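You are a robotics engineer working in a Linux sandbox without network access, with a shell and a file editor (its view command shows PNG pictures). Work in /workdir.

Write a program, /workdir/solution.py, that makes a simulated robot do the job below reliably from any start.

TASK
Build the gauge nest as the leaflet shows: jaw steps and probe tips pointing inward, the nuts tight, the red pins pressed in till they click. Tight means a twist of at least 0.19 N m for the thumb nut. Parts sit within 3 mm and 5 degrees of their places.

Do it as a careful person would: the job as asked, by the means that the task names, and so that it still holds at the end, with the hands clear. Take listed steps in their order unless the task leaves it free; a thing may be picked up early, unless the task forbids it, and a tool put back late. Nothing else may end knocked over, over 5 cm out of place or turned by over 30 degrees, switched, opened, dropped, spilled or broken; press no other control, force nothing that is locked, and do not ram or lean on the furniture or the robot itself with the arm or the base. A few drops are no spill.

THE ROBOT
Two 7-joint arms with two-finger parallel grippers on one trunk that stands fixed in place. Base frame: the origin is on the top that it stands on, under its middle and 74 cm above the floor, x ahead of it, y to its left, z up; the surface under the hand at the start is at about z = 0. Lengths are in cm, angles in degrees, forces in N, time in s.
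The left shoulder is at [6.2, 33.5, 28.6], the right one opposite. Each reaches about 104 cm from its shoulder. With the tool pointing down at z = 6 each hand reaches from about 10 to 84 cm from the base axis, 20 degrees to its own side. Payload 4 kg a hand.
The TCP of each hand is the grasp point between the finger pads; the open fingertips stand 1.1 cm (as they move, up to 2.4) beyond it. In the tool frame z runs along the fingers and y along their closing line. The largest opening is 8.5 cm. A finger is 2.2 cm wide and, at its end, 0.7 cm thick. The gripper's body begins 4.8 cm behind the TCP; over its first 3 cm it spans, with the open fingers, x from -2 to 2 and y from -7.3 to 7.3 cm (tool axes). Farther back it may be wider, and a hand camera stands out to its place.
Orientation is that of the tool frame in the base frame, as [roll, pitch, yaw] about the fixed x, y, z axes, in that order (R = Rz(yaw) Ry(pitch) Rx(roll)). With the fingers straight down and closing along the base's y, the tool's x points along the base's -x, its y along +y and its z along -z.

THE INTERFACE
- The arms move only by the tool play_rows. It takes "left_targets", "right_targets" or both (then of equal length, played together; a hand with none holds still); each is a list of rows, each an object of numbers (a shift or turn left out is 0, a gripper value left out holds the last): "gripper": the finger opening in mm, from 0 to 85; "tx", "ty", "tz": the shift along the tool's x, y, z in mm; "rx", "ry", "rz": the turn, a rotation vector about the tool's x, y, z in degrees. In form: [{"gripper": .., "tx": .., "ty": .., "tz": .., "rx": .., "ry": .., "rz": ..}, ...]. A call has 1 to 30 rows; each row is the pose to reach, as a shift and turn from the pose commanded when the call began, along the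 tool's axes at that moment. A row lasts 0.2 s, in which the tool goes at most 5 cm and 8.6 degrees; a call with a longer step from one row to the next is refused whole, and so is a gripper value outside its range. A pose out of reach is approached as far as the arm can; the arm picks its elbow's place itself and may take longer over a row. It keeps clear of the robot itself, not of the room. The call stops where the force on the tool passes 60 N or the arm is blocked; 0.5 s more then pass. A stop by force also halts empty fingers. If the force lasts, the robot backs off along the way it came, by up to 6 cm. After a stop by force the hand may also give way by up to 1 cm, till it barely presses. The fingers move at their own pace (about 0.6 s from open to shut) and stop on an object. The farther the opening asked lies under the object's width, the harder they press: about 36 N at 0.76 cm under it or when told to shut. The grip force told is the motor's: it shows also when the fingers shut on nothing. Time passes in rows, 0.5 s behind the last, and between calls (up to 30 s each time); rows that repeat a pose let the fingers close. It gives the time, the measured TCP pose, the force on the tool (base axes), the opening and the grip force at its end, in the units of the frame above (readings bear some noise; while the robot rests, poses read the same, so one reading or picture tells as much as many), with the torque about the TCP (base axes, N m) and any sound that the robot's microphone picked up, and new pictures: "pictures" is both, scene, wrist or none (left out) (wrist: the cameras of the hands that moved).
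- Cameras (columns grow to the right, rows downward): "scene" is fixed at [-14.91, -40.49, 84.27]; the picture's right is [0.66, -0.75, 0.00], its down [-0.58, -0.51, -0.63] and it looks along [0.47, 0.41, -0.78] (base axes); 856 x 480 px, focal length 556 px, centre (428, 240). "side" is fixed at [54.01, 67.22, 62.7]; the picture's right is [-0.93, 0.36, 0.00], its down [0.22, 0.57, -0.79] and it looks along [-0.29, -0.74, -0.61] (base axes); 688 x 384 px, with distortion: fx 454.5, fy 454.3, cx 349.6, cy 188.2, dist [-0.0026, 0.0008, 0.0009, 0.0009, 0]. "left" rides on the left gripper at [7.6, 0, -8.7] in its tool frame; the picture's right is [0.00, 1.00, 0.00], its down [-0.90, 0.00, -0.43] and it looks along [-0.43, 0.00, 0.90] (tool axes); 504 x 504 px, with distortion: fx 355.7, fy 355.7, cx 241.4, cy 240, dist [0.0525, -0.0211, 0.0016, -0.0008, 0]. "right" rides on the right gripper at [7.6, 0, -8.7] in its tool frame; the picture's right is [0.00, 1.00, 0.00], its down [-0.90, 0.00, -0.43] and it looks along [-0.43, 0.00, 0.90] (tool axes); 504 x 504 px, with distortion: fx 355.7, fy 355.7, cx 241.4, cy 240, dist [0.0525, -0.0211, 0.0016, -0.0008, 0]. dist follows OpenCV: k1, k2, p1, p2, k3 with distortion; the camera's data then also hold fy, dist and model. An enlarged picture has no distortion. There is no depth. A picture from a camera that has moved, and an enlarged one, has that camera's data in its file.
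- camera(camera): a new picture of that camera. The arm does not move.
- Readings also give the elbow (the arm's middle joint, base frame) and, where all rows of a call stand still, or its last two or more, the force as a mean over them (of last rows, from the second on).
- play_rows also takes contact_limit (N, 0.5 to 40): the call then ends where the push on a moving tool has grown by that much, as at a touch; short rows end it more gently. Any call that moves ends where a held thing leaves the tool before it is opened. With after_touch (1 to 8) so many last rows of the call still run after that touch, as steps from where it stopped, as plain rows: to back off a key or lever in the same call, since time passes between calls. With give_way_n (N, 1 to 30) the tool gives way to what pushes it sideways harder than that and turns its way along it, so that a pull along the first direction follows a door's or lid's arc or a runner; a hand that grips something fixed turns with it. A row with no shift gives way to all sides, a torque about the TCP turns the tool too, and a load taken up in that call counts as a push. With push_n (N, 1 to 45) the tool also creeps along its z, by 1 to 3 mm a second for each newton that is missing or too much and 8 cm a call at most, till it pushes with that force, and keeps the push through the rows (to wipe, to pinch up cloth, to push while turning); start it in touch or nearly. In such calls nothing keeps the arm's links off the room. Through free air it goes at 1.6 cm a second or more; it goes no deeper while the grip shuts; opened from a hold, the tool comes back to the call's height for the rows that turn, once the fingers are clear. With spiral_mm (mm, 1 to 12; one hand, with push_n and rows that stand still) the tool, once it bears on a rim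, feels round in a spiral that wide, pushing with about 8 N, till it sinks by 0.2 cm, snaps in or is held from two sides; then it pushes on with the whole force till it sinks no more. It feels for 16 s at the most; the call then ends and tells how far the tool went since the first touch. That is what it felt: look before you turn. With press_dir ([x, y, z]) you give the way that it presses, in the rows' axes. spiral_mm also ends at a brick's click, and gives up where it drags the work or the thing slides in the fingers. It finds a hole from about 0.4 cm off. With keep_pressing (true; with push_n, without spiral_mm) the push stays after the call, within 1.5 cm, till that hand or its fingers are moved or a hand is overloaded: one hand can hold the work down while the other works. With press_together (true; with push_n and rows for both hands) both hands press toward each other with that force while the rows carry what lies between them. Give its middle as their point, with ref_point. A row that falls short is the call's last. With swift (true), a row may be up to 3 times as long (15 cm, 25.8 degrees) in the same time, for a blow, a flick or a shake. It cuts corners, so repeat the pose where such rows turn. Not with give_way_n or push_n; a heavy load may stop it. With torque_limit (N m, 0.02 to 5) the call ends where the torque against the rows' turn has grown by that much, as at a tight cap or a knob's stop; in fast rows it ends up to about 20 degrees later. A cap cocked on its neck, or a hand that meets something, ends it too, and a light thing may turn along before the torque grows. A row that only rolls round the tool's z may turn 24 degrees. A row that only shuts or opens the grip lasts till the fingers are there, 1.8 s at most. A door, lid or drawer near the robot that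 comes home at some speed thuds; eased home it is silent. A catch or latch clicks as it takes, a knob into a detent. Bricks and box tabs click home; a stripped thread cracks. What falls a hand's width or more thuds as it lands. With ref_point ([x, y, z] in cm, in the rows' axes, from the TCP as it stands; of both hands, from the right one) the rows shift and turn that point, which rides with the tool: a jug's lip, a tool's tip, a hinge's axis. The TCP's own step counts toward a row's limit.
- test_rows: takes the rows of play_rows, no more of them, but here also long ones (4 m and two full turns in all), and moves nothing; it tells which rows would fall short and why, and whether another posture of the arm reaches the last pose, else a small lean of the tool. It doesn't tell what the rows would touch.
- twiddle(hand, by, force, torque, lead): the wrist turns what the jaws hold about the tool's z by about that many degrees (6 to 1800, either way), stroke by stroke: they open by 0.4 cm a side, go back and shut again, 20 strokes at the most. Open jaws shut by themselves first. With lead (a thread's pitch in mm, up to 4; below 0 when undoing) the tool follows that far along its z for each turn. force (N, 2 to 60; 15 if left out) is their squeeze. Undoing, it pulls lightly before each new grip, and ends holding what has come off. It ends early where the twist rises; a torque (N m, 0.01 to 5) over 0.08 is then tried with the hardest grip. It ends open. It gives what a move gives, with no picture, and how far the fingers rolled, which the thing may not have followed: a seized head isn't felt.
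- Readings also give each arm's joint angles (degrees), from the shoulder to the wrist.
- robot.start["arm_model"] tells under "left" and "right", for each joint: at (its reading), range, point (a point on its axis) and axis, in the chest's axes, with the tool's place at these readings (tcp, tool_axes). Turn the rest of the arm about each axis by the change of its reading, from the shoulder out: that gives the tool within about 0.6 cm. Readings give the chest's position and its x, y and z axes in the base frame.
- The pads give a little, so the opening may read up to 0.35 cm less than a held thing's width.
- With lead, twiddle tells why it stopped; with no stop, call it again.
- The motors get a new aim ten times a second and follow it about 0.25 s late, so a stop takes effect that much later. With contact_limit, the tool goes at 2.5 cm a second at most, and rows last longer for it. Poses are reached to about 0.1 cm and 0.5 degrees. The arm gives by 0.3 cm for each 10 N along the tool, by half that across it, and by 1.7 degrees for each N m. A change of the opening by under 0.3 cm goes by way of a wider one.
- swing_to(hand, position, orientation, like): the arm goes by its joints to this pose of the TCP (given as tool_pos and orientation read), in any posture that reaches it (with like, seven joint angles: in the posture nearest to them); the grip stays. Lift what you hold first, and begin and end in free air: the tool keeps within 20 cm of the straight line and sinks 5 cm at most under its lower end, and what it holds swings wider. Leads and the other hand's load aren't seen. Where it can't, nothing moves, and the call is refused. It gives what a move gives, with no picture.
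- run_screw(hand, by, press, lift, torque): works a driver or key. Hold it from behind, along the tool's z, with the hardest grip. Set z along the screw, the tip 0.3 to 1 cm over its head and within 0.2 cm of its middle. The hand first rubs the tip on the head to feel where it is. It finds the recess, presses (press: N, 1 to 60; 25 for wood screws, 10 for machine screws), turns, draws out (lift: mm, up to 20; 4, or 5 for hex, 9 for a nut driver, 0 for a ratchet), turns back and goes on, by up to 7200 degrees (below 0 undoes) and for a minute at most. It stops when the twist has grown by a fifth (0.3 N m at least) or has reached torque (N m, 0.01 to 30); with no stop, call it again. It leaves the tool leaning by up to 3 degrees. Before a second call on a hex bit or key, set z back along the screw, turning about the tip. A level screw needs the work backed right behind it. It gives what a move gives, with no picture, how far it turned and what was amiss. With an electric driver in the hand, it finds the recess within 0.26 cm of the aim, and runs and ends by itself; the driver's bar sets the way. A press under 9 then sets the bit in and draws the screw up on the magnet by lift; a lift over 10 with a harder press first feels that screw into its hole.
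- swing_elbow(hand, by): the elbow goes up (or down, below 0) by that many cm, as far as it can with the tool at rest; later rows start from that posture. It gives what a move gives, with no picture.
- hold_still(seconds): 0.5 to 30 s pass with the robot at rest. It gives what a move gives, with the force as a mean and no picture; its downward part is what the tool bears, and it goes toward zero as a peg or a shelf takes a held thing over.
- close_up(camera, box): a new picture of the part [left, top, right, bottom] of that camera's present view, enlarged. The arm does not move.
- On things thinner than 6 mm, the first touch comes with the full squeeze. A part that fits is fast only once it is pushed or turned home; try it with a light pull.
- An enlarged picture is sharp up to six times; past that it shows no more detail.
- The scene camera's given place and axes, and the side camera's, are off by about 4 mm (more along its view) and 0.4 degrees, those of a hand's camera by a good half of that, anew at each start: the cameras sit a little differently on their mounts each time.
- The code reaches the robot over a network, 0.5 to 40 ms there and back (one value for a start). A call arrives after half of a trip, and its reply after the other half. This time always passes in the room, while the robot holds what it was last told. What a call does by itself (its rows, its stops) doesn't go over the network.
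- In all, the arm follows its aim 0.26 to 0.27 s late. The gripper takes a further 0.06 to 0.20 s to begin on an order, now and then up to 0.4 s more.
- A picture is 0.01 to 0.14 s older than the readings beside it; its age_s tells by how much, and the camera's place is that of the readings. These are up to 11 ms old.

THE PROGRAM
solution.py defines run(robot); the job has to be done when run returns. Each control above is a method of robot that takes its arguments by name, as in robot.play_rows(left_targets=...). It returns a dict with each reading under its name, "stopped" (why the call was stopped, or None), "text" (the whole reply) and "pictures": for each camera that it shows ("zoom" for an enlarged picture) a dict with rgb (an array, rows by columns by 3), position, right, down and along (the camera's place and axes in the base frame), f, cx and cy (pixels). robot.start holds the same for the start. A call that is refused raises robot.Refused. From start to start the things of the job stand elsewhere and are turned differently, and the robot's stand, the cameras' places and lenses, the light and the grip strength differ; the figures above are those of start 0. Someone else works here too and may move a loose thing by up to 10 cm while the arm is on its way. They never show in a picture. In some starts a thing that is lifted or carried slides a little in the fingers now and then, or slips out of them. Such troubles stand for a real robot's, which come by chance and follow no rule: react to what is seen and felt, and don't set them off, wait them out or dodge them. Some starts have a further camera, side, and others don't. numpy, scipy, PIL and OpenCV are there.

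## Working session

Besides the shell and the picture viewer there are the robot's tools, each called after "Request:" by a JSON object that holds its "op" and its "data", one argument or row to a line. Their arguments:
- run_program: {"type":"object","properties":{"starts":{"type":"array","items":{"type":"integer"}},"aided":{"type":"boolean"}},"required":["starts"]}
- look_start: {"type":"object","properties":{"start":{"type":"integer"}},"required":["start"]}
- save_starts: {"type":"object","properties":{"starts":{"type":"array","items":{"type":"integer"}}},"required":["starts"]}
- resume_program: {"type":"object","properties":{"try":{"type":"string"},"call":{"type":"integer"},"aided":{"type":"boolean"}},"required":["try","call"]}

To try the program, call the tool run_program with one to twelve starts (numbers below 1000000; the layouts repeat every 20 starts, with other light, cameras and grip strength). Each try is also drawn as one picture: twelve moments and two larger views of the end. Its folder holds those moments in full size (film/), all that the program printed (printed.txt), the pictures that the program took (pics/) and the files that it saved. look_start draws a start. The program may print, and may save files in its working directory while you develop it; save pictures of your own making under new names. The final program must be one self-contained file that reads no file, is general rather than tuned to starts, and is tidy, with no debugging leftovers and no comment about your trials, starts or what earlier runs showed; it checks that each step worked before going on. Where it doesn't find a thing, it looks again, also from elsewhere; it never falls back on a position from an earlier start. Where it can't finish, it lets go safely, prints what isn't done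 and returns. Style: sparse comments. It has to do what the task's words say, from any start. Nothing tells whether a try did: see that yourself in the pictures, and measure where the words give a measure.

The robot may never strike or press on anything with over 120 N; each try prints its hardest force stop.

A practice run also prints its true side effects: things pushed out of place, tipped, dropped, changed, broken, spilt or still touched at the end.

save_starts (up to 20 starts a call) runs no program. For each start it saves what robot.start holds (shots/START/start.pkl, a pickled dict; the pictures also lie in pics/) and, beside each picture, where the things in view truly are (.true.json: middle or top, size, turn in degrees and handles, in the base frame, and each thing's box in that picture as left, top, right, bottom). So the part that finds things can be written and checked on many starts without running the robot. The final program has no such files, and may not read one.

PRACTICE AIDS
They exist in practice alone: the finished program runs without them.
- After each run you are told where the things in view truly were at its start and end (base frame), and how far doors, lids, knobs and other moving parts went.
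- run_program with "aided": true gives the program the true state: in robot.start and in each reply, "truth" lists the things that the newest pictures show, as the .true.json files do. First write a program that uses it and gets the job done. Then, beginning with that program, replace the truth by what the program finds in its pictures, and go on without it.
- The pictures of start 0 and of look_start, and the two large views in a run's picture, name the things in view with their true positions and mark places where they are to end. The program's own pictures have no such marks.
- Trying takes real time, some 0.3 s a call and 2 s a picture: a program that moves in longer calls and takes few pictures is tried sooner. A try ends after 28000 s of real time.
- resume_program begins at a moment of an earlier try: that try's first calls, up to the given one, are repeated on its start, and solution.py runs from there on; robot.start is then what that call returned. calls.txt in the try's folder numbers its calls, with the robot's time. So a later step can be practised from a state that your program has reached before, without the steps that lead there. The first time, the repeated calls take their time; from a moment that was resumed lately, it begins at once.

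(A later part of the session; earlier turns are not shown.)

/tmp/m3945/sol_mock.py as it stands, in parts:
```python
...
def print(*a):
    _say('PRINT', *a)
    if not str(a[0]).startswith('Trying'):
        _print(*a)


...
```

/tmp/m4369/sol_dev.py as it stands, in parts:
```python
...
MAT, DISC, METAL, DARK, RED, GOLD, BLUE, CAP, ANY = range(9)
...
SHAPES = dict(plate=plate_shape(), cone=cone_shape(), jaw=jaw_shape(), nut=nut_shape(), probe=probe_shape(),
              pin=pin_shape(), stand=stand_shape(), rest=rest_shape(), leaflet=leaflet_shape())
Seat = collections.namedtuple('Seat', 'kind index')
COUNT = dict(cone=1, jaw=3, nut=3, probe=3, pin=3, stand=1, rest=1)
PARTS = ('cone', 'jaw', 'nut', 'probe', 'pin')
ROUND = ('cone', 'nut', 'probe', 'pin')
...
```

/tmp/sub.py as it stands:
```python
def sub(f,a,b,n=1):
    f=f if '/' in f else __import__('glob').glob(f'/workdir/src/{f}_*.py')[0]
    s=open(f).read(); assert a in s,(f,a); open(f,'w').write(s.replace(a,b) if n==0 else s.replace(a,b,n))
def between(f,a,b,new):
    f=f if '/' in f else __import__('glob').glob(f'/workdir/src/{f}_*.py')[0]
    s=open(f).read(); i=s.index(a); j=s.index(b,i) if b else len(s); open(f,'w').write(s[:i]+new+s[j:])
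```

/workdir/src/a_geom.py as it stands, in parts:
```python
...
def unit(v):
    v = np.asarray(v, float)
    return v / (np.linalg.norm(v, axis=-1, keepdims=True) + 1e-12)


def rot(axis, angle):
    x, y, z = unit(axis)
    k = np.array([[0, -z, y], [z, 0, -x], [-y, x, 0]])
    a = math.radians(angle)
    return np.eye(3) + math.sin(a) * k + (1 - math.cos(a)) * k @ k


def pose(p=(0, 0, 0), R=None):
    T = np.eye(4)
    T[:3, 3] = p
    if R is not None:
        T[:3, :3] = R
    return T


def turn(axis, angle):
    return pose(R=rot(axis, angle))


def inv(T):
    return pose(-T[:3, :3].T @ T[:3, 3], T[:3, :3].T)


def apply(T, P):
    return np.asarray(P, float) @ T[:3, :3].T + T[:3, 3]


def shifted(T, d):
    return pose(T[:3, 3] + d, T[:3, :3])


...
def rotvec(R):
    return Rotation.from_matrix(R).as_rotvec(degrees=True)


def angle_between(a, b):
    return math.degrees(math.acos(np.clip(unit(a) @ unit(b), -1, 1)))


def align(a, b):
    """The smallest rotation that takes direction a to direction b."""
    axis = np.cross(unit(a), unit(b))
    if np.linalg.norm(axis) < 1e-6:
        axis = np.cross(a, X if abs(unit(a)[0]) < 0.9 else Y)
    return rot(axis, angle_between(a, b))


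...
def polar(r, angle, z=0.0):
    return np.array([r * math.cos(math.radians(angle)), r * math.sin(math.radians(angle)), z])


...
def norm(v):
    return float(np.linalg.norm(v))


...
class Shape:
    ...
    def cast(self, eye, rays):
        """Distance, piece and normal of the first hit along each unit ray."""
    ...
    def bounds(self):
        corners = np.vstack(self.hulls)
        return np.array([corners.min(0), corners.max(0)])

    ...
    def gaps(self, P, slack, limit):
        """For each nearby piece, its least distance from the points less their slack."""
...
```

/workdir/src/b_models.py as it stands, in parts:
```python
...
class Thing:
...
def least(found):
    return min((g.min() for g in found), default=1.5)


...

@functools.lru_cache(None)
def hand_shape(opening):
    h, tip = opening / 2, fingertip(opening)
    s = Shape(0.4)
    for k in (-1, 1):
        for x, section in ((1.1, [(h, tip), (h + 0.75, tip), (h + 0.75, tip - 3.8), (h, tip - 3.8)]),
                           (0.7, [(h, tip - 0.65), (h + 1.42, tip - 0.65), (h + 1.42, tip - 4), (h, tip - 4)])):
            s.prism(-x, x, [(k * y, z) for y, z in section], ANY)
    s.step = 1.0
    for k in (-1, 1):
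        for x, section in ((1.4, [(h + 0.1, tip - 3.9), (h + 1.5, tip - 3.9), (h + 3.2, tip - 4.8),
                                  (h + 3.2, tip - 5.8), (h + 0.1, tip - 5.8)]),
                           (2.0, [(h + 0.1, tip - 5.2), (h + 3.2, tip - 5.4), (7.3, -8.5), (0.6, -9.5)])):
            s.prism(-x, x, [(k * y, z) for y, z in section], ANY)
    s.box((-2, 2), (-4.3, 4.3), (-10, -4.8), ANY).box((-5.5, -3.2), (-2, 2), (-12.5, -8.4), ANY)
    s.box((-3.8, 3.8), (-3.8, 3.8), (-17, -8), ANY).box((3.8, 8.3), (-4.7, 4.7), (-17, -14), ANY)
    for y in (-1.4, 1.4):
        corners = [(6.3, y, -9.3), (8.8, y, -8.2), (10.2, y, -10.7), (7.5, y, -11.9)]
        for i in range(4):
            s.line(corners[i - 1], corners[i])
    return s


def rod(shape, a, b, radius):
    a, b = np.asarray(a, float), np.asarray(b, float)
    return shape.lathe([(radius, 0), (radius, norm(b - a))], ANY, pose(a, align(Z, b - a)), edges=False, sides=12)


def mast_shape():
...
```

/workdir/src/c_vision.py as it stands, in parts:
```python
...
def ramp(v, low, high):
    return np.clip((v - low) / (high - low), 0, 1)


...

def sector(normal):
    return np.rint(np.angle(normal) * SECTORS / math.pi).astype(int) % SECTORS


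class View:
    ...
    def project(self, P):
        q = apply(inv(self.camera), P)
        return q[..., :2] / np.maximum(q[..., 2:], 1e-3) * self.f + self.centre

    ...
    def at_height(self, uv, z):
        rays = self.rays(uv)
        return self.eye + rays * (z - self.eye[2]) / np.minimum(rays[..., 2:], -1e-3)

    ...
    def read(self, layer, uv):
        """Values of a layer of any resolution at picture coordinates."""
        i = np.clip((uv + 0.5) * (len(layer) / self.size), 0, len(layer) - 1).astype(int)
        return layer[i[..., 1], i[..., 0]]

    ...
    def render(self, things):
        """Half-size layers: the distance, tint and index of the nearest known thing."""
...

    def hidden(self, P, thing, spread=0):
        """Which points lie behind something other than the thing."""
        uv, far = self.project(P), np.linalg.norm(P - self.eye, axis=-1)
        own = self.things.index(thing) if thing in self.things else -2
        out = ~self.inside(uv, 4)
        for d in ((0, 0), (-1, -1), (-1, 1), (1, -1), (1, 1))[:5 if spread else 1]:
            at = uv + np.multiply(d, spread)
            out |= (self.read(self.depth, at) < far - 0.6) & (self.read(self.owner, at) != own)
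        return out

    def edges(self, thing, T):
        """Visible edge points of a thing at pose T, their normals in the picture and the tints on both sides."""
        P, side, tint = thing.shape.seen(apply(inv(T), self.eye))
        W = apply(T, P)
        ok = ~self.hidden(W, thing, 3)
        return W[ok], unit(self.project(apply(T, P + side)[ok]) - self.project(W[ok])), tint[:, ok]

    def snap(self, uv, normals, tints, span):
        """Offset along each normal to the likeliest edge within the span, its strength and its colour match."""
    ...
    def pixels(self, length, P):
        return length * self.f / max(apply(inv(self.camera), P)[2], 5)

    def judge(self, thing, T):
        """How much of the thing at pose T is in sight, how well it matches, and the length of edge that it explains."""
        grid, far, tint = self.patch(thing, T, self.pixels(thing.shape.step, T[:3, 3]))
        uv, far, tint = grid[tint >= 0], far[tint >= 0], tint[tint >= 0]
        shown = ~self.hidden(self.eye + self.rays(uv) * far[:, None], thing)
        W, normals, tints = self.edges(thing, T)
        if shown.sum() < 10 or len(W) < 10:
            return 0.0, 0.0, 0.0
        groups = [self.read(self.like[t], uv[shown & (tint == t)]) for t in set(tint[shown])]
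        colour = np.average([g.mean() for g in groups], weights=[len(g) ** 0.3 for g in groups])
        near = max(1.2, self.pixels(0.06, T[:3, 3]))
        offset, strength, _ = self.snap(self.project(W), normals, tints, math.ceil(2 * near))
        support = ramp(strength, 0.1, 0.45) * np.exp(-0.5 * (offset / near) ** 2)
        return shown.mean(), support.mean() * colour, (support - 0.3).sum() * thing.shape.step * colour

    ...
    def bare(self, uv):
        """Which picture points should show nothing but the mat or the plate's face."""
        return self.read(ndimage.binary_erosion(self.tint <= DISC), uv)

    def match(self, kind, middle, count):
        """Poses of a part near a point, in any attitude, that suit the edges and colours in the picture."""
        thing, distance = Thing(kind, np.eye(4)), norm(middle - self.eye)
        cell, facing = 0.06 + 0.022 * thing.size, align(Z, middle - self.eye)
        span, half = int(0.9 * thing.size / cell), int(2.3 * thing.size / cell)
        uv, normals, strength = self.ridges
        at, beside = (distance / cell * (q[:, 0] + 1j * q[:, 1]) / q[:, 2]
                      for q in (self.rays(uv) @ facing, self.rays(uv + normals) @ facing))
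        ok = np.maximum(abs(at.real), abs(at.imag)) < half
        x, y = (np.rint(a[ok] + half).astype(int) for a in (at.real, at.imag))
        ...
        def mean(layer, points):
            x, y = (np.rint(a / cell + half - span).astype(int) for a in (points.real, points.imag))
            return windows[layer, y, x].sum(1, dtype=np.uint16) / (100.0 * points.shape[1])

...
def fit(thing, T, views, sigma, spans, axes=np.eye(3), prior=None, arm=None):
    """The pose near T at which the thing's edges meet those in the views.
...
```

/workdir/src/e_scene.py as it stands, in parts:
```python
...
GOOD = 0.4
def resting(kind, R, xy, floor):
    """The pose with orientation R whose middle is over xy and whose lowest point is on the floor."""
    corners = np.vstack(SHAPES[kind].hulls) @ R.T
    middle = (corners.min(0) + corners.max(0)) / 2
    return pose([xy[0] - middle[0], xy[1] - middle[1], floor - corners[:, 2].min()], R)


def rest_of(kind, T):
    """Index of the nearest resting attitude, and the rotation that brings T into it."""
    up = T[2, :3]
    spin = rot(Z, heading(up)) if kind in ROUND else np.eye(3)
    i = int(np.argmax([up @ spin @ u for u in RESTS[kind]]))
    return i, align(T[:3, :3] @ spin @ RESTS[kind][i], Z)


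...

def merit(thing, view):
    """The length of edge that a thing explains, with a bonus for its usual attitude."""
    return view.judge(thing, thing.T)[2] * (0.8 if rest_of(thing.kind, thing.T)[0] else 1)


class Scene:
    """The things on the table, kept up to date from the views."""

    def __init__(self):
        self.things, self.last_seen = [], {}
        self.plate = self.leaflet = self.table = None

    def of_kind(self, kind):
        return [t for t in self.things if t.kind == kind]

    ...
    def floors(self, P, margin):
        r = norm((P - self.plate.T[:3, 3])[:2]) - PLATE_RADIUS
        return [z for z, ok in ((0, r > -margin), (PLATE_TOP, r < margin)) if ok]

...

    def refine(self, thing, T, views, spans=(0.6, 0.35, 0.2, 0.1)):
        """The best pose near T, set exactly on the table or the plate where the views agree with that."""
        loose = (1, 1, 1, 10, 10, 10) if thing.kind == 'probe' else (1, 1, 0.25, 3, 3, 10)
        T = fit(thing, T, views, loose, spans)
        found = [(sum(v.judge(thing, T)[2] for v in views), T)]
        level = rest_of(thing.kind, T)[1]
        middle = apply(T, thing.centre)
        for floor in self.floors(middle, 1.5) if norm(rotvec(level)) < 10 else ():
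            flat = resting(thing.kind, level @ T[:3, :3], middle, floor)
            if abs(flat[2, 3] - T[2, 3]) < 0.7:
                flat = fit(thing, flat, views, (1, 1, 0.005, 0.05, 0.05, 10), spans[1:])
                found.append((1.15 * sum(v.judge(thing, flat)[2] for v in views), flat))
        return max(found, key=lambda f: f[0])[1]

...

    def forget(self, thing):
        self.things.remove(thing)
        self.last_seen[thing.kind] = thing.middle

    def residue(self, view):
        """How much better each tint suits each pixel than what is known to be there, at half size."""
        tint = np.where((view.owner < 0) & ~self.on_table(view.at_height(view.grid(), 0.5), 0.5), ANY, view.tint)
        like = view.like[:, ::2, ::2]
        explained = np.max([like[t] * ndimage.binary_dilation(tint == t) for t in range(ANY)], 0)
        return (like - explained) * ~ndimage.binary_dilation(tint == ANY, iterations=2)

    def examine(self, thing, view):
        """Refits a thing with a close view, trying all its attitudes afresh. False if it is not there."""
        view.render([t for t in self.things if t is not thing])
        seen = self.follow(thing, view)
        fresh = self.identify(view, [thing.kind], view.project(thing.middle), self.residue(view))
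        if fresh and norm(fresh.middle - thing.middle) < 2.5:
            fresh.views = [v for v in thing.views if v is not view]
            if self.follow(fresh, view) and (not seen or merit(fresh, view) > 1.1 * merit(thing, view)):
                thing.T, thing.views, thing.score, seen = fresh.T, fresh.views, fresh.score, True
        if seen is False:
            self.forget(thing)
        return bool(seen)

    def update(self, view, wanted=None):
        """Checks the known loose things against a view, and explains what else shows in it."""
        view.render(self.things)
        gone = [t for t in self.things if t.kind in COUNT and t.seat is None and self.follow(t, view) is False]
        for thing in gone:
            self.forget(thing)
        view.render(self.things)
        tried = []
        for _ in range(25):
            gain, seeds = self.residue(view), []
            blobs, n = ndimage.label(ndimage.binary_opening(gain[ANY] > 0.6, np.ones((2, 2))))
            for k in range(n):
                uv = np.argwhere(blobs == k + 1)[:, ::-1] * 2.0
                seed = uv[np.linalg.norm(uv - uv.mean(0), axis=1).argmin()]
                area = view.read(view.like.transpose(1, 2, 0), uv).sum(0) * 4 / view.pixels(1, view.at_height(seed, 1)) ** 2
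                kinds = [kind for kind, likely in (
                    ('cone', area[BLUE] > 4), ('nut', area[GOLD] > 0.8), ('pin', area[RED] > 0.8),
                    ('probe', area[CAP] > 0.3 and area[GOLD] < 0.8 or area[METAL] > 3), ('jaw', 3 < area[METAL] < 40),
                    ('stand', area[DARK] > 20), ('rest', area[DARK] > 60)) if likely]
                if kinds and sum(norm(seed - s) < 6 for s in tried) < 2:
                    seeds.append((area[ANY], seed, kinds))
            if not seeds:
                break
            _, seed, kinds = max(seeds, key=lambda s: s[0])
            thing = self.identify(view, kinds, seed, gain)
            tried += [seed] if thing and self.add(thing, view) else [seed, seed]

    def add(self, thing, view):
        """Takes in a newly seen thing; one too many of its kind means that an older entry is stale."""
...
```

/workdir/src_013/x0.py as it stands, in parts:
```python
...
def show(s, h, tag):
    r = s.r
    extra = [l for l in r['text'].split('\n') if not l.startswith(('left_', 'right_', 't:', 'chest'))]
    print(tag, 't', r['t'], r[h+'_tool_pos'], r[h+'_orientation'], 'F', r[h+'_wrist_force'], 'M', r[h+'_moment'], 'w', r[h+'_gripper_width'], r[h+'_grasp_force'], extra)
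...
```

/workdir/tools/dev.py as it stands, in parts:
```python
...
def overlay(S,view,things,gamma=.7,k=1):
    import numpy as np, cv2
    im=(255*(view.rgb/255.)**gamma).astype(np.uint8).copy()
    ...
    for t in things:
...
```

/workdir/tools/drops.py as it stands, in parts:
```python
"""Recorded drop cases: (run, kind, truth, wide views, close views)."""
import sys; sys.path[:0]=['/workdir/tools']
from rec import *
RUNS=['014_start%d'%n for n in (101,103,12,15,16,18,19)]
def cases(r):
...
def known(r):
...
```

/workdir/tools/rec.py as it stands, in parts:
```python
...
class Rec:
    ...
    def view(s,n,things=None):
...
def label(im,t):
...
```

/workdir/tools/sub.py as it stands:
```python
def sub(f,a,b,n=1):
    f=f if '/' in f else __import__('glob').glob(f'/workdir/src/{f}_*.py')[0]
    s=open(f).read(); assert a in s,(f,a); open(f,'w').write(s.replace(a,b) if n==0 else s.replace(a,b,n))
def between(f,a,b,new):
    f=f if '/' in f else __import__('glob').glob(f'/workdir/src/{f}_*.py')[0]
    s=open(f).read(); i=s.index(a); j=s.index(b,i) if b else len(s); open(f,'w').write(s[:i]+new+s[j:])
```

```bash
cd /workdir; export OMP_NUM_THREADS=1 OPENBLAS_NUM_THREADS=1; cat > /tmp/e.py <<'E'
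import sys; sys.path[:0]=['/workdir/tools']
from sub import *
between('c','@functools.lru_cache(None)\ndef templates','def sector','''@functools.lru_cache(None)
def templates(kind):
    """How a thing looks from all sides, in cm as complex numbers: its edge points and normals, and tinted spots."""
    shape, found = SHAPES[kind], []
    heights = np.linspace(-0.993, 0.993, 150)[:150 if kind in PARTS else 30]
    sights = [polar(math.sqrt(1 - z * z), 137.5 * k, z) for k, z in enumerate(heights)]
    if kind in ROUND:
        sights = [rot(Y, a) @ Z for a in (range(42, 139, 12) if kind == 'probe' else range(0, 181, 12))]
    far = 22 if kind in PARTS else 36
    grid = np.stack(np.meshgrid(*[np.linspace(-1, 1, 51) * shape.reach] * 2, [far]), -1).reshape(-1, 3)
    for sight in sights:
        R, eye = align(sight, Z), shape.bounds.mean(0) - far * sight
        P, side, _ = shape.seen(eye)
        edge, beside, spots = (far * (q[:, 0] + 1j * q[:, 1]) / q[:, 2]
                               for q in ((P - eye) @ R.T, (P + side - eye) @ R.T, grid))
        tint = np.array(shape.tints + [-1])[shape.cast(eye, unit(grid) @ R)[1]]
        groups = [np.flatnonzero(tint == t) for t in set(tint) - {-1}]
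        i = spread(np.arange(len(P)), 48)
        j = np.hstack([spread(group, round(3 * len(group) ** 0.25)) for group in groups])
        found.append((R, edge[i], (beside - edge)[i], len(P) * shape.step, spots[j], tint[j]))
    return found


def spread(items, n):
    return items[(np.arange(0.5, n) * len(items) / n).astype(int)]


''')
sub('c',"def hidden(self, P, thing, spread=0):","def hidden(self, P, thing, border=0):")
sub('c',"[:5 if spread else 1]:","[:5 if border else 1]:")
sub('c',"np.multiply(d, spread)","np.multiply(d, border)")
sub('c',"ndimage.binary_erosion(self.tint <= DISC), uv)","ndimage.binary_erosion(self.tint <= DISC, iterations=2), uv)")
sub('c',"Poses of a part near","Poses of a thing near")
sub('c','''        groups = [self.read(self.like[t], uv[shown & (tint == t)]) for t in set(tint[shown])]
''','''        groups = [np.maximum(self.read(self.like[t], uv[shown & (tint == t)]), 0.4 * (t == METAL)) for t in set(tint[shown])]
''')
sub('c',"(support - 0.3).sum()","(support - 0.4).sum()")
between('e','def merit','class Scene','''def lookalikes(kind, T):
    """The poses in which a part fills much the same space as at T."""
    middle = pose(SHAPES[kind].bounds.mean(0))
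    turns = [turn(X, a) @ turn(Z, b) for a in (0, 90, 180, 270) for b in (0, 180)] if kind == 'jaw' else [np.eye(4)]
    return [T @ middle @ R @ inv(middle) for R in turns]


''')
between('e','    def refine','    def forget','''    def footing(self, thing, T):
        """How far a thing at pose T floats over the table and the firm things; below zero it sinks into them."""
        P = apply(T, thing.shape.skin)
        firm = [t for t in self.things if t.seat or t.kind not in PARTS and thing.kind in PARTS]
        return min(P[:, 2].min(), least(gaps(P, 0, [t for t in firm if t is not thing])))

    def merit(self, thing, T, views):
        """The length of edge that a pose explains, less if it is an unusual one or has no footing."""
        attitude, level = rest_of(thing.kind, T)
        odds = (0.92 if attitude else 1) * (0.88 if norm(rotvec(level)) > 0.5 else 1)
        odds *= 1 - 0.3 * ramp(abs(self.footing(thing, T)), 0.15, 0.8)
        return odds * sum(view.judge(thing, T)[2] for view in views)

    def refine(self, thing, T, views):
        """The likeliest pose near T: as fitted, settled along the line of sight, or lying flat."""
        spans = (0.3, 0.2, 0.1)
        T = fit(thing, T, views, (1, 1, 0.6, 8, 8, 10), (0.5,) + spans)
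        middle, level = apply(T, thing.centre), rest_of(thing.kind, T)[1]
        found, sight = [T], unit(middle - views[-1].eye)
        if abs(self.footing(thing, T)) > 0.15:
            for _ in range(6):
                T = shifted(T, sight * np.clip(self.footing(thing, T), -0.7, 0.7))
            found.append(fit(thing, T, views, (0.5, 0.5, 0.03, 4, 4, 4), spans))
        for floor in self.floors(middle, 1.5) if norm(rotvec(level)) < 20 else ():
            flat = resting(thing.kind, level @ T[:3, :3], middle, floor)
            rise = apply(flat, thing.centre)[2] - middle[2]
            flat = shifted(flat, rise * (sight / min(sight[2], -0.3) - Z) * [1, 1, 0])
            found.append(fit(thing, flat, views, (1, 1, 0.005, 0.05, 0.05, 10), spans))
        return max(found, key=lambda T: self.merit(thing, T, views))

    def follow(self, thing, view):
        """Refits a known thing with a new view. False if it is not there, None if out of sight."""
        if view.judge(thing, thing.T)[0] < 0.6:
            return None
        for earlier in (thing.views[-2:], [])[not thing.views:]:
            views = earlier + [view]
            T = self.refine(thing, fit(thing, thing.T, [view], (0.5, 0.5, 0.3, 3, 3, 6), (0.8, 0.4)), views)
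            scores = [v.judge(thing, T)[1] for v in views]
            if min(scores) > GOOD:
                thing.T, thing.views, thing.score = T, views, scores[-1]
                return True
        return False

    def identify(self, view, kinds, middle):
        """The thing of one of the kinds that shows best near a point, or None."""
        found = []
        for kind in kinds:
            thing = Thing(kind, np.eye(4))
            poses = [fit(thing, T, [view], (1, 1, 1, 15, 15, 15), (0.4, 0.25, 0.15)) for T in view.match(kind, middle, 10)]
            poses.sort(key=lambda T: -view.judge(thing, T)[2])
            if view.judge(thing, poses[0])[1] > 0.8 * GOOD:
                poses = [self.refine(thing, T, [view]) for T in lookalikes(kind, poses[0]) + poses[1:4]]
                thing.T = max(poses, key=lambda T: self.merit(thing, T, [view]))
                shown, thing.score, _ = view.judge(thing, thing.T)
                if shown > 0.6 and thing.score > GOOD and abs(self.footing(thing, thing.T)) < 1.2:
                    found.append(thing)
        return max(found, key=lambda t: self.merit(t, t.T, [view]), default=None)

''')
between('e','    def examine','    def add','''    def examine(self, thing, view):
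        """Refits a thing with a close view, trying all its attitudes afresh. False if it is not there."""
        view.render([t for t in self.things if t is not thing])
        seen = self.follow(thing, view)
        fresh = self.identify(view, [thing.kind], thing.middle)
        if fresh and norm(fresh.middle - thing.middle) < 3:
            fresh.views = [v for v in thing.views if v is not view]
            if self.follow(fresh, view) and (not seen or self.merit(fresh, fresh.T, thing.views)
                                             > 1.03 * self.merit(thing, thing.T, thing.views)):
                thing.T, thing.views, thing.score, seen = fresh.T, fresh.views, fresh.score, True
        if seen is False:
            self.forget(thing)
        return bool(seen)

    def point_at(self, view, uv):
        return view.at_height(uv, self.floors(view.at_height(uv, 2), 0.01)[-1] + 1.1)

    def blobs(self, view):
        """Patches of unexplained colour, the largest first, each with the kinds that it could be."""
        found = []
        labels, n = ndimage.label(ndimage.binary_opening(self.residue(view) > 0.6, np.ones((2, 2))))
        for k in range(n):
            uv = np.argwhere(labels == k + 1)[:, ::-1] * 2.0
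            point = self.point_at(view, uv[np.linalg.norm(uv - uv.mean(0), axis=1).argmin()])
            area = view.read(view.like.transpose(1, 2, 0), uv).sum(0) * 4 / view.pixels(1, point) ** 2
            kinds = [kind for kind, likely in (
                ('cone', area[BLUE] > 4), ('nut', area[GOLD] > 0.8), ('pin', area[RED] > 0.8),
                ('probe', area[CAP] > 0.3 and area[GOLD] < 0.8 or area[METAL] > 3), ('jaw', 3 < area[METAL] < 40),
                ('stand', area[DARK] > 20), ('rest', area[DARK] > 60)) if likely]
            found += [(area[ANY], point, kinds)] if kinds else []
        return [f[1:] for f in sorted(found, key=lambda f: -f[0])]

    def scratches(self, view):
        """Places where the plate's face shows edges that do not belong there, as a grey part on it does."""
        uv, _, strength = view.ridges
        uv = uv[view.bare(uv) & (view.read(view.tint, uv) == DISC) & (strength > 0.5)]
        radius = view.pixels(2.5, self.plate.middle)
        for _ in range(5):
            if len(uv) > radius:
                densest = uv[cKDTree(uv).query_ball_point(uv, radius, return_length=True).argmax()]
                near = np.linalg.norm(uv - densest, axis=1) < radius
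                yield self.point_at(view, uv[near].mean(0))
                uv = uv[~near]

    def update(self, view, wanted=None):
        """Checks the known loose things against a view, and explains what else shows in it."""
        view.render(self.things)
        gone = [t for t in self.things if t.kind in COUNT and t.seat is None and self.follow(t, view) is False]
        for thing in gone:
            self.forget(thing)
        view.render(self.things)
        tried = []
        for _ in range(25):
            blob = next((b for b in self.blobs(view) if sum(norm(b[0] - p) < 0.6 for p in tried) < 2), None)
            if blob is None:
                break
            point, kinds = blob
            thing = self.identify(view, kinds, point)
            tried += [point] if thing and self.add(thing, view) else [point, point]
        for point in self.scratches(view) if wanted in ('jaw', 'probe') else ():
            thing = len(self.of_kind(wanted)) < COUNT[wanted] and self.identify(view, [wanted], point)
            if thing and thing.score > 0.6 and view.bare(view.project(view.edges(thing, thing.T)[0])).mean() > 0.35:
                self.add(thing, view)

''')
sub('e','''        """How much better each tint suits each pixel than what is known to be there, at half size."""''','''        """How badly each pixel suits what is known to be there, at half size."""''')
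sub('e',"return (like - explained) *","return (1 - explained) *")
E
python /tmp/e.py; cat > tools/t5.py <<'E'
import sys; sys.path[:0]=['/workdir/tools']
from drops import *
ims=[]
for run in [r for r in RUNS if r[9:] in sys.argv[1:]] or RUNS:
    r=Rec(run); sc=r.cell.scene; K=known(r); sc.plate=K[0]; sc.leaflet=K[1]; sc.things=K
    for t in K:
        if t.kind in('cone','jaw') and norm(t.middle-K[0].middle)<7: t.seat=Seat(t.kind,0)
    for c in cases(r):
        t=c['true']; res=[]; t0=time.time()
        if t:
            loose=sc.loose(c['kind']); far=[o for o in loose if norm(o.middle-K[0].middle)>14]
            if len(sc.of_kind(c['kind']))>=COUNT[c['kind']] and far: sc.things.remove(min(far,key=lambda o:o.score))
        def report(n):
            m=min(sc.loose(c['kind']),key=lambda o:norm(o.middle-t['centre']),default=None)
            if m is None or norm(m.middle-t['centre'])>3: res.append(f'V{n} MISS'); return None
            tilt=angle_between(m.T[:3,2],Z); e=norm(m.middle-t['centre'])
            bad=e>.3 or (c['kind']!='probe' and abs(tilt-t['tilt'])>6)
            res.append(f"V{n} s{m.score:.2f}"+(f" e{(m.middle-t['centre']).round(1).tolist()} tilt{tilt:.0f} BAD" if bad else '')); return m
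        for n in c['wide']:
            sc.update(r.view(n),c['kind'])
            if t: m=report(n)
        for n in c['close'][:1]:
            if m: sc.examine(m,r.view(n)); report(n)
        if t: print(run[9:],c['kind'],t['tilt'],' | '.join(res),'t%.0f'%(time.time()-t0),flush=True)
E
(python tools/t5.py 101 103 12 > /tmp/t5a.txt 2>&1 &); python tools/t5.py 15 16 18 19 2>&1 | tail -24; sleep 5; tail -20 /tmp/t5a.txt
```

```text
15 jaw 12 V156 s0.91 | V158 s0.88 | V160 s0.92 t5
15 nut 32 V181 s0.87 | V183 s0.87 | V185 s0.89 t4
15 pin 105 V204 MISS | V206 MISS t3
15 nut 0 V245 s0.92 | V247 s0.94 | V249 s0.87 t5
15 probe 65 V285 s0.77 | V287 s0.76 | V289 s0.74 t11
16 nut 139 V162 s0.80 | V164 s0.77 | V166 s0.78 t3
16 pin 105 V184 MISS | V186 MISS t2
16 probe 162 V206 s0.62 | V208 s0.69 | V210 s0.68 t5
16 nut 89 V229 s0.75 | V231 s0.77 | V233 s0.76 t5
16 pin 0 V251 s0.73 | V253 s0.76 | V255 s0.88 t4
16 probe 77 V274 s0.60 | V276 s0.61 | V278 s0.63 t6
18 jaw 0 V99 s0.75 e[-0.0, 0.6, 1.5] tilt77 BAD | V101 s0.63 e[-0.4, 0.8, 1.5] tilt77 BAD | V103 MISS t5
18 nut 55 V121 s0.80 | V123 s0.80 | V125 s0.86 t4
18 pin 105 V143 s0.68 | V145 s0.69 | V148 s0.74 t5
18 probe 7 V166 s0.78 | V168 s0.78 | V170 s0.72 t6
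19 nut 0 V166 s0.85 | V168 s0.91 | V170 s0.81 t4
19 pin 55 V188 s0.69 | V190 s0.67 | V192 s0.78 t6
19 probe 16 V210 s0.67 | V212 s0.71 | V214 s0.74 t7
19 pin 105 V240 s0.73 | V242 s0.72 | V244 s0.77 t5
19 probe 149 V265 s0.73 | V267 s0.72 | V269 s0.61 t7
101 jaw 180 V106 s0.77 e[0.1, 0.1, 1.6] tilt98 BAD | V108 s0.44 e[0.1, 0.1, 1.6] tilt98 BAD | V110 s0.78 e[-0.1, 0.3, 1.7] tilt79 BAD t5
101 jaw 13 V128 MISS | V130 MISS t6
101 jaw 0 V150 MISS | V152 MISS t4
101 nut 55 V172 s0.76 | V174 s0.77 | V176 s0.89 t5
101 pin 119 V196 s0.79 | V198 s0.77 | V200 s0.80 t5
103 nut 55 V148 s0.82 | V150 s0.82 | V152 s0.86 t4
103 probe 21 V184 s0.64 | V186 s0.69 | V188 s0.67 t6
103 nut 59 V208 s0.80 | V210 s0.75 | V212 s0.88 t4
103 pin 105 V232 s0.77 | V234 s0.77 | V236 s0.70 t5
103 probe 158 V255 s0.62 | V257 s0.61 | V259 s0.79 t5
12 nut 0 V203 s0.78 | V205 s0.86 | V207 s0.86 t4
12 pin 105 V225 s0.74 | V227 s0.73 | V229 s0.76 t5
12 probe 79 V247 s0.78 e[-0.0, 0.2, 0.3] tilt69 BAD | V249 s0.78 | V251 s0.78 t5
12 probe 83 V289 s0.72 | V291 s0.71 | V293 s0.81 t7
```

```bash
cd /workdir; export OMP_NUM_THREADS=1 OPENBLAS_NUM_THREADS=1; cat > /tmp/a.py <<'E'
import sys; sys.path[:0]=['/workdir/tools']
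from drops import *
ims=[]
for run,ns in (('101',(106,110,128,150)),('18',(99,103)),('15',(204,)),('16',(184,))):
    r=Rec('014_start'+run); sc=r.cell.scene; K=known(r); sc.plate=K[0]; sc.things=K
    for t in K:
        if t.kind in('cone','jaw') and norm(t.middle-K[0].middle)<7: t.seat=Seat(t.kind,0)
    for n in ns:
        c=next(c for c in cases(r) if n in c['wide']+c['close']); t=c['true']; v=r.view(n); cen=np.array(t['centre']); th=[]
        if c['kind']=='jaw':
            th=[sc.identify(v,['jaw'],cen)]
            R=rot(Z,t['yaw']+180)@rot(X,180*(t['tilt']>90)); o=Thing('jaw',pose(cen,R)@pose([0,0,-.9]))
            if t['tilt'] in(0,180):
                o.T=max((sc.refine(o,T,[v]) for T in (o.T,o.T@turn(Z,180))),key=lambda T:sc.merit(o,T,[v]))
            for x in th+[o]:
                if x: print(run,n,x.middle.round(1),round(angle_between(x.T[:3,2],Z)),np.round(v.judge(x,x.T),2),'foot %.2f merit %.2f'%(sc.footing(x,x.T),sc.merit(x,x.T,[v])))
        im=overlay(S,v,[x for x in th if x],.8,1); cv2.circle(im,tuple(int(a) for a in v.project(cen)),3,(255,255,0),-1); ims.append(label(im,f'{run} {n}'))
show(ims,4,480)
E
python /tmp/a.py
```

```text
101 106 [26.3 12.7  2.3] 9 [ 1.    0.83 11.81] foot -0.16 merit 10.34
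101 106 [26.4 12.7  2.3] 176 [ 1.    0.89 11.78] foot 0.02 merit 9.54
101 110 [26.4 12.6  3.1] 79 [ 1.    0.82 13.09] foot -0.04 merit 10.60
101 110 [26.5 12.8  2.1] 180 [ 1.    0.86 10.5 ] foot 0.00 merit 9.66
101 128 [28.9 11.4  3.7] 131 [1.   0.64 8.86] foot -0.00 merit 7.17
101 128 [29.7  9.7  2.7] 0 [0.63 0.47 1.43] foot -0.02 merit 1.43
101 150 [32.9 22.7  2.4] 94 [0.84 0.75 6.69] foot 0.01 merit 5.42
101 150 [33.5 24.3  0.9] 0 [0.43 0.72 3.32] foot -0.23 merit 3.20
18 99 [37.9  0.4  3.6] 77 [ 1.    0.75 12.06] foot -0.01 merit 9.76
18 99 [37.8 -0.2  2.1] 0 [ 0.96  0.79 10.65] foot -0.00 merit 10.65
18 103 [37.8 -0.2  2.1] 0 [ 1.    0.86 13.68] foot -0.00 merit 13.68
18 103 [37.8 -0.2  2.1] 0 [ 1.    0.86 13.68] foot -0.00 merit 13.68
```

View /workdir/v/a.png

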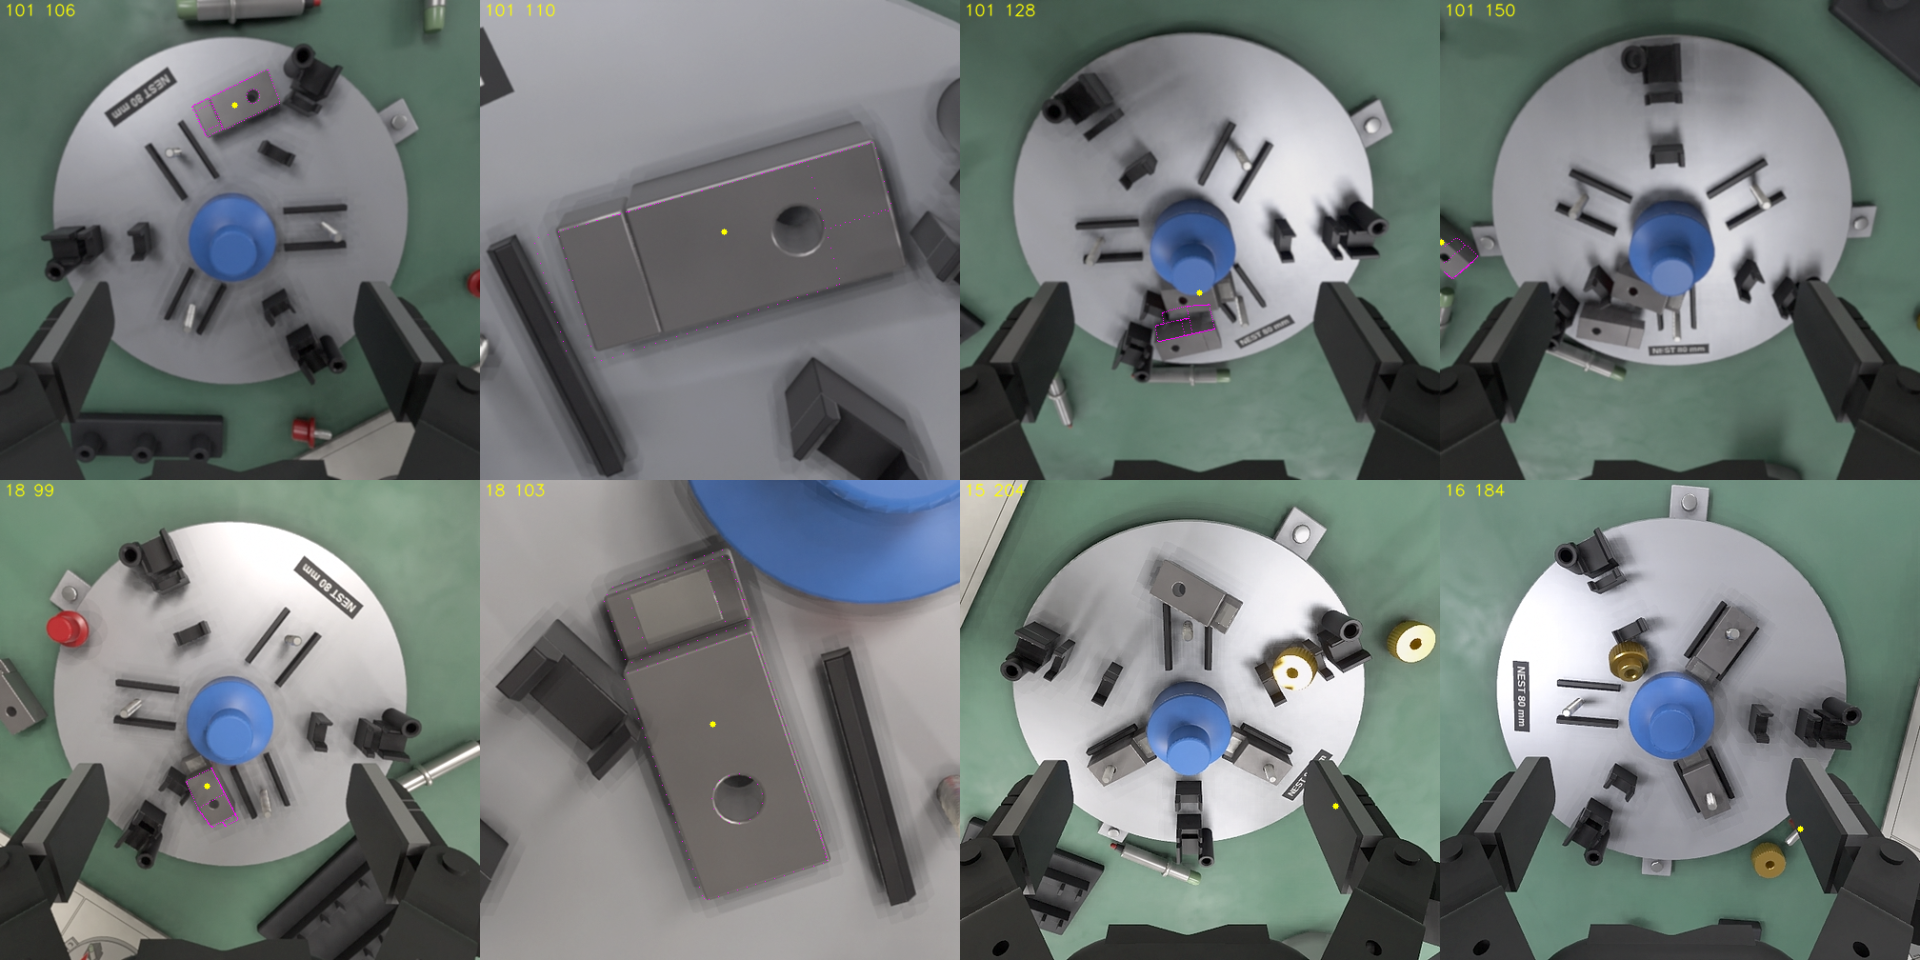

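```bash
cd /workdir; export OMP_NUM_THREADS=1 OPENBLAS_NUM_THREADS=1; cat > /tmp/e.py <<'E'
import sys; sys.path[:0]=['/workdir/tools']
from sub import *
between('c','        near = max(1.2, self.pixels(0.06','    @functools.cached_property\n    def ridges','''        near, uv = max(1.2, self.pixels(0.06, T[:3, 3])), self.project(W)
        offset, strength, _ = self.snap(uv, normals, tints, math.ceil(2 * near))
        support = ramp(strength, 0.1, 0.45) * np.exp(-0.5 * (offset / near) ** 2)
        spots = (uv + offset[:, None] * normals) / self.pixels(thing.shape.step, T[:3, 3])
        shared = np.maximum(1 - cKDTree(spots).query(spots, 6)[0], 0).sum(1)
        length = (support / shared - 0.4 * (1 - support)).sum() * thing.shape.step
        return shown.mean(), support.mean() * colour, length * colour

''')
between('e','    def identify','    def forget','''    def locate(self, thing, view, middle):
        """Gives a thing the pose near a point, in any attitude, that suits this and its earlier views best."""
        poses = [fit(thing, T, [view], (1, 1, 1, 15, 15, 15), (0.4, 0.25, 0.15)) for T in view.match(thing.kind, middle, 10)]
        poses.sort(key=lambda T: -view.judge(thing, T)[2])
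        if view.judge(thing, poses[0])[1] < 0.8 * GOOD:
            return False
        poses = lookalikes(thing.kind, poses[0]) + poses[1:4] + [thing.T] * bool(thing.views)
        poses = [self.refine(thing, T, [view]) for T in poses]
        T = max(poses, key=lambda T: self.merit(thing, T, [view]) + max(0, self.merit(thing, T, thing.views[-2:])) / 2)
        shown, score, _ = view.judge(thing, T)
        if shown < 0.6 or score < GOOD or abs(self.footing(thing, T)) > 1.2:
            return False
        thing.T, thing.score = T, score
        return True

    def identify(self, view, kinds, middle):
        """The thing of one of the kinds that shows best near a point, or None."""
        things = [thing for kind in kinds for thing in [Thing(kind, np.eye(4))] if self.locate(thing, view, middle)]
        return max(things, key=lambda t: self.merit(t, t.T, [view]), default=None)

''')
between('e','''        seen = self.follow(thing, view)
        fresh''','''        if seen is False:''','''        self.locate(thing, view, thing.middle)
        seen = self.follow(thing, view)
''')
E
python /tmp/e.py; (python tools/t5.py 101 103 12 > /tmp/t5a.txt 2>&1 &); python tools/t5.py 15 16 18 19 2>&1 | grep -E "BAD|MISS|jaw|rror"; sleep 5; grep -E "BAD|MISS|jaw|rror" /tmp/t5a.txt; (python tools/t4.py 0 1 2 3 4 5 > /tmp/t4a.txt 2>&1 &); python tools/t4.py 6 7 8 9 10 11 2>&1 | cut -c1-420; sleep 10; cut -c1-420 /tmp/t4a.txt
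```

```text
15 jaw 12 V156 s0.91 | V158 s0.88 | V160 s0.92 t5
15 pin 105 V204 MISS | V206 MISS t3
16 pin 105 V184 MISS | V186 MISS t2
18 jaw 0 V99 s0.79 | V101 s0.79 | V103 s0.86 t6
101 jaw 180 V106 s0.83 e[-0.1, 0.0, 0.1] tilt10 BAD | V108 s0.83 e[-0.1, 0.0, 0.1] tilt8 BAD | V110 s0.88 t6
101 jaw 13 V128 MISS | V130 MISS t4
101 jaw 0 V150 MISS | V152 MISS t5
103 pin 105 V232 s0.76 e[-0.0, -0.1, -0.0] tilt97 BAD | V234 s0.76 | V236 s0.70 t5
12 probe 79 V247 s0.78 e[-0.0, 0.2, 0.3] tilt69 BAD | V249 s0.78 | V251 s0.78 t5
6 True [ -5.5 -56.   71.5  69. ] [33.03  8.09] -0.0 t 2.2 30.0 min 0.53 ['MISS jaw[49.3, -18.7, 0.9]', 'jaw[12.8, -21.6, 0.9] e[0.1, 0.1, 0.1] yaw-14 up-0.82 s0.53 n3', 'MISS nut[20.2, -6.7, 0.9]']
7 True [ -5.  -46.   71.   68.5] [32.91 17.99] -0.0 t 2.3 26.9 min 0.42 ['jaw[9.7, -3.7, 0.9] e[0.7, -1.1, 1.4] yaw-37 up0.53 s0.59 n1']
8 True [ -5.  -55.5  71.   68.5] [33.05  8.02] -0.1 t 1.9 24.7 min 0.47 ['stand[40.5, -16.5, 1.3] e[0.3, -0.1, 0.5] s0.77 n1']
9 True [ -5.5 -65.5  71.   62. ] [32.98 -1.99] 0.1 t 1.9 23.9 min 0.52 ['jaw[14.0, 1.6, 0.9] e[-0.4, 0.4, -0.4] yaw176 up-0.83 s0.52 n1', 'MISS leaflet[60.3, -5.2, 13.3]', 'EXTRA leaflet[60.9, -9.3, 13.3] s0.00']
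10 True [ -5.5 -60.5  71.   67. ] [33.02  2.96] -0.0 t 2.2 19.7 min 0.56 []
11 True [ -5.5 -56.5  71.   68.5] [32.98  8.01] -0.0 t 2.2 24.6 min 0.51 ['MISS jaw[9.3, 2.5, 0.9]', 'EXTRA jaw[6.2, -0.7, 2.7] s0.51']
0 True [-11.  -51.5  68.   68.5] [27.98 13.  ] 0.1 t 2.2 29.9 min 0.45 ['jaw[10.9, 6.7, 0.9] e[0.5, 0.1, 1.3] yaw-163 up0.49 s0.67 n2', 'jaw[55.8, -16.2, 0.9] e[0.0, 0.1, 0.7] yaw1 up0.95 s0.89 n1', 'jaw[16.4, -6.5, 0.9] e[-0.3, 0.1, -0.3] s0.53 n2', 'nut[16.8, -15.3, 0.9] e[-0.1, 0.0, -0.3] tilt7/0 s0.74 n2', 'EXTRA rest[33.0, 36.5, 1.2] s0.78']
1 True [ -5.  -56.   71.   68.5] [33.02  7.99] -0.0 t 2.1 22.3 min 0.48 []
2 True [ -5.5 -61.   71.   66.5] [32.97  3.02] -0.1 t 2.1 16.4 min 0.60 ['jaw[9.9, -25.4, 0.9] e[-0.5, -0.2, 0.4] yaw0 up0.62 s0.62 n1', 'EXTRA rest[37.1, 31.4, 1.2] s0.87']
3 True [ -5.5 -55.5  71.   69. ] [33.03  8.  ] 0.0 t 2.1 27.7 min 0.41 ['jaw[46.2, -27.8, 0.9] e[-0.1, -0.1, 0.5] yaw-0 up0.98 s0.85 n1', 'MISS jaw[46.9, -13.6, 0.9]', 'MISS nut[21.2, -4.3, 0.9]', 'EXTRA jaw[21.8, -4.4, 2.2] s0.41']
4 True [ -5.5 -46.   71.   68.5] [33.   18.01] -0.0 t 2.1 19.8 min 0.50 ['jaw[40.4, -19.4, 0.9] e[-0.1, -0.1, -0.0] yaw-180 up-1.00 s0.67 n2']
5 True [ -5.5 -46.   71.   68.5] [32.96 18.06] 0.0 t 2.2 23.0 min 0.59 ['stand[40.5, -6.5, 1.3] e[-0.3, -0.1, 0.4] s0.61 n2']
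```

```bash
cd /workdir; export OMP_NUM_THREADS=1 OPENBLAS_NUM_THREADS=1; cat > /tmp/e.py <<'E'
import sys; sys.path[:0]=['/workdir/tools']
from sub import *
between('e','    def merit','    def refine','''    def propped(self, thing, T):
        """Whether anything but the table or the plate's face is near enough to hold a part at a slant."""
        P = apply(T, thing.shape.skin)
        found = gaps(P + [0, 0, 0.3], 0, [t for t in self.things if t is not thing])
        return len(self.floors(apply(T, thing.centre), thing.size)) > 1 or sum((g < 0.6).sum() for g in found) > (P[:, 2].min() > 0.9)

    def merit(self, thing, T, views):
        """The length of edge that a pose explains, less if it is an unusual one or could not last."""
        attitude, level = rest_of(thing.kind, T)
        odds = 1 - 0.3 * ramp(abs(self.footing(thing, T)), 0.15, 0.8)
        if attitude:
            odds *= 0.92 if any(view.pixels(1, T[:3, 3]) > 20 for view in views) else 0.8
        if norm(rotvec(level)) > 0.5:
            odds *= 0.88 if thing.kind in PARTS and self.propped(thing, T) else 0.6
        return odds * sum(view.judge(thing, T)[2] for view in views)

''')
sub('e',"for floor in self.floors(middle, 1.5) if norm(rotvec(level)) < 20 else ():","for floor in self.floors(middle, 1.5):")
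E
python /tmp/e.py; (python tools/t4.py 0 1 2 3 4 5 > /tmp/t4a.txt 2>&1 &); python tools/t4.py 6 7 8 9 10 11 2>&1 | cut -c1-420 | sed 's/True.* t / /'; sleep 10; cut -c1-420 /tmp/t4a.txt | sed 's/True.* t / /'
```

```text
6  2.3 32.3 min 0.60 ['MISS jaw[49.3, -18.7, 0.9]', 'MISS nut[20.2, -6.7, 0.9]']
7  1.9 28.6 min 0.42 ['MISS jaw[19.9, 1.3, 0.9]', 'EXTRA jaw[36.3, 37.5, 1.9] s0.50']
8  2.0 27.5 min 0.47 []
9  2.1 26.9 min 0.42 ['MISS leaflet[60.3, -5.2, 13.3]', 'EXTRA leaflet[60.9, -9.3, 13.3] s0.00']
10  2.1 20.0 min 0.56 []
11  2.0 26.0 min 0.51 ['MISS jaw[9.3, 2.5, 0.9]', 'EXTRA jaw[6.2, -0.7, 2.7] s0.51']
0  2.2 30.4 min 0.45 ['jaw[10.9, 6.7, 0.9] e[0.5, 0.1, 1.3] yaw-163 up0.49 s0.67 n2', 'EXTRA rest[33.0, 36.5, 1.2] s0.78']
1  1.9 22.9 min 0.47 []
2  1.9 18.8 min 0.40 ['jaw[9.9, -25.4, 0.9] e[-0.7, -0.1, 0.1] yaw-4 up-0.00 s0.40 n1', 'EXTRA rest[37.1, 31.4, 1.2] s0.87']
3  2.1 30.5 min 0.41 ['jaw[46.2, -27.8, 0.9] e[0.7, -0.8, 0.2] yaw179 up0.12 s0.71 n2', 'MISS jaw[46.9, -13.6, 0.9]', 'MISS nut[21.2, -4.3, 0.9]', 'EXTRA jaw[21.8, -4.4, 2.2] s0.41']
4  2.1 21.1 min 0.50 []
5  2.1 24.3 min 0.59 []
```

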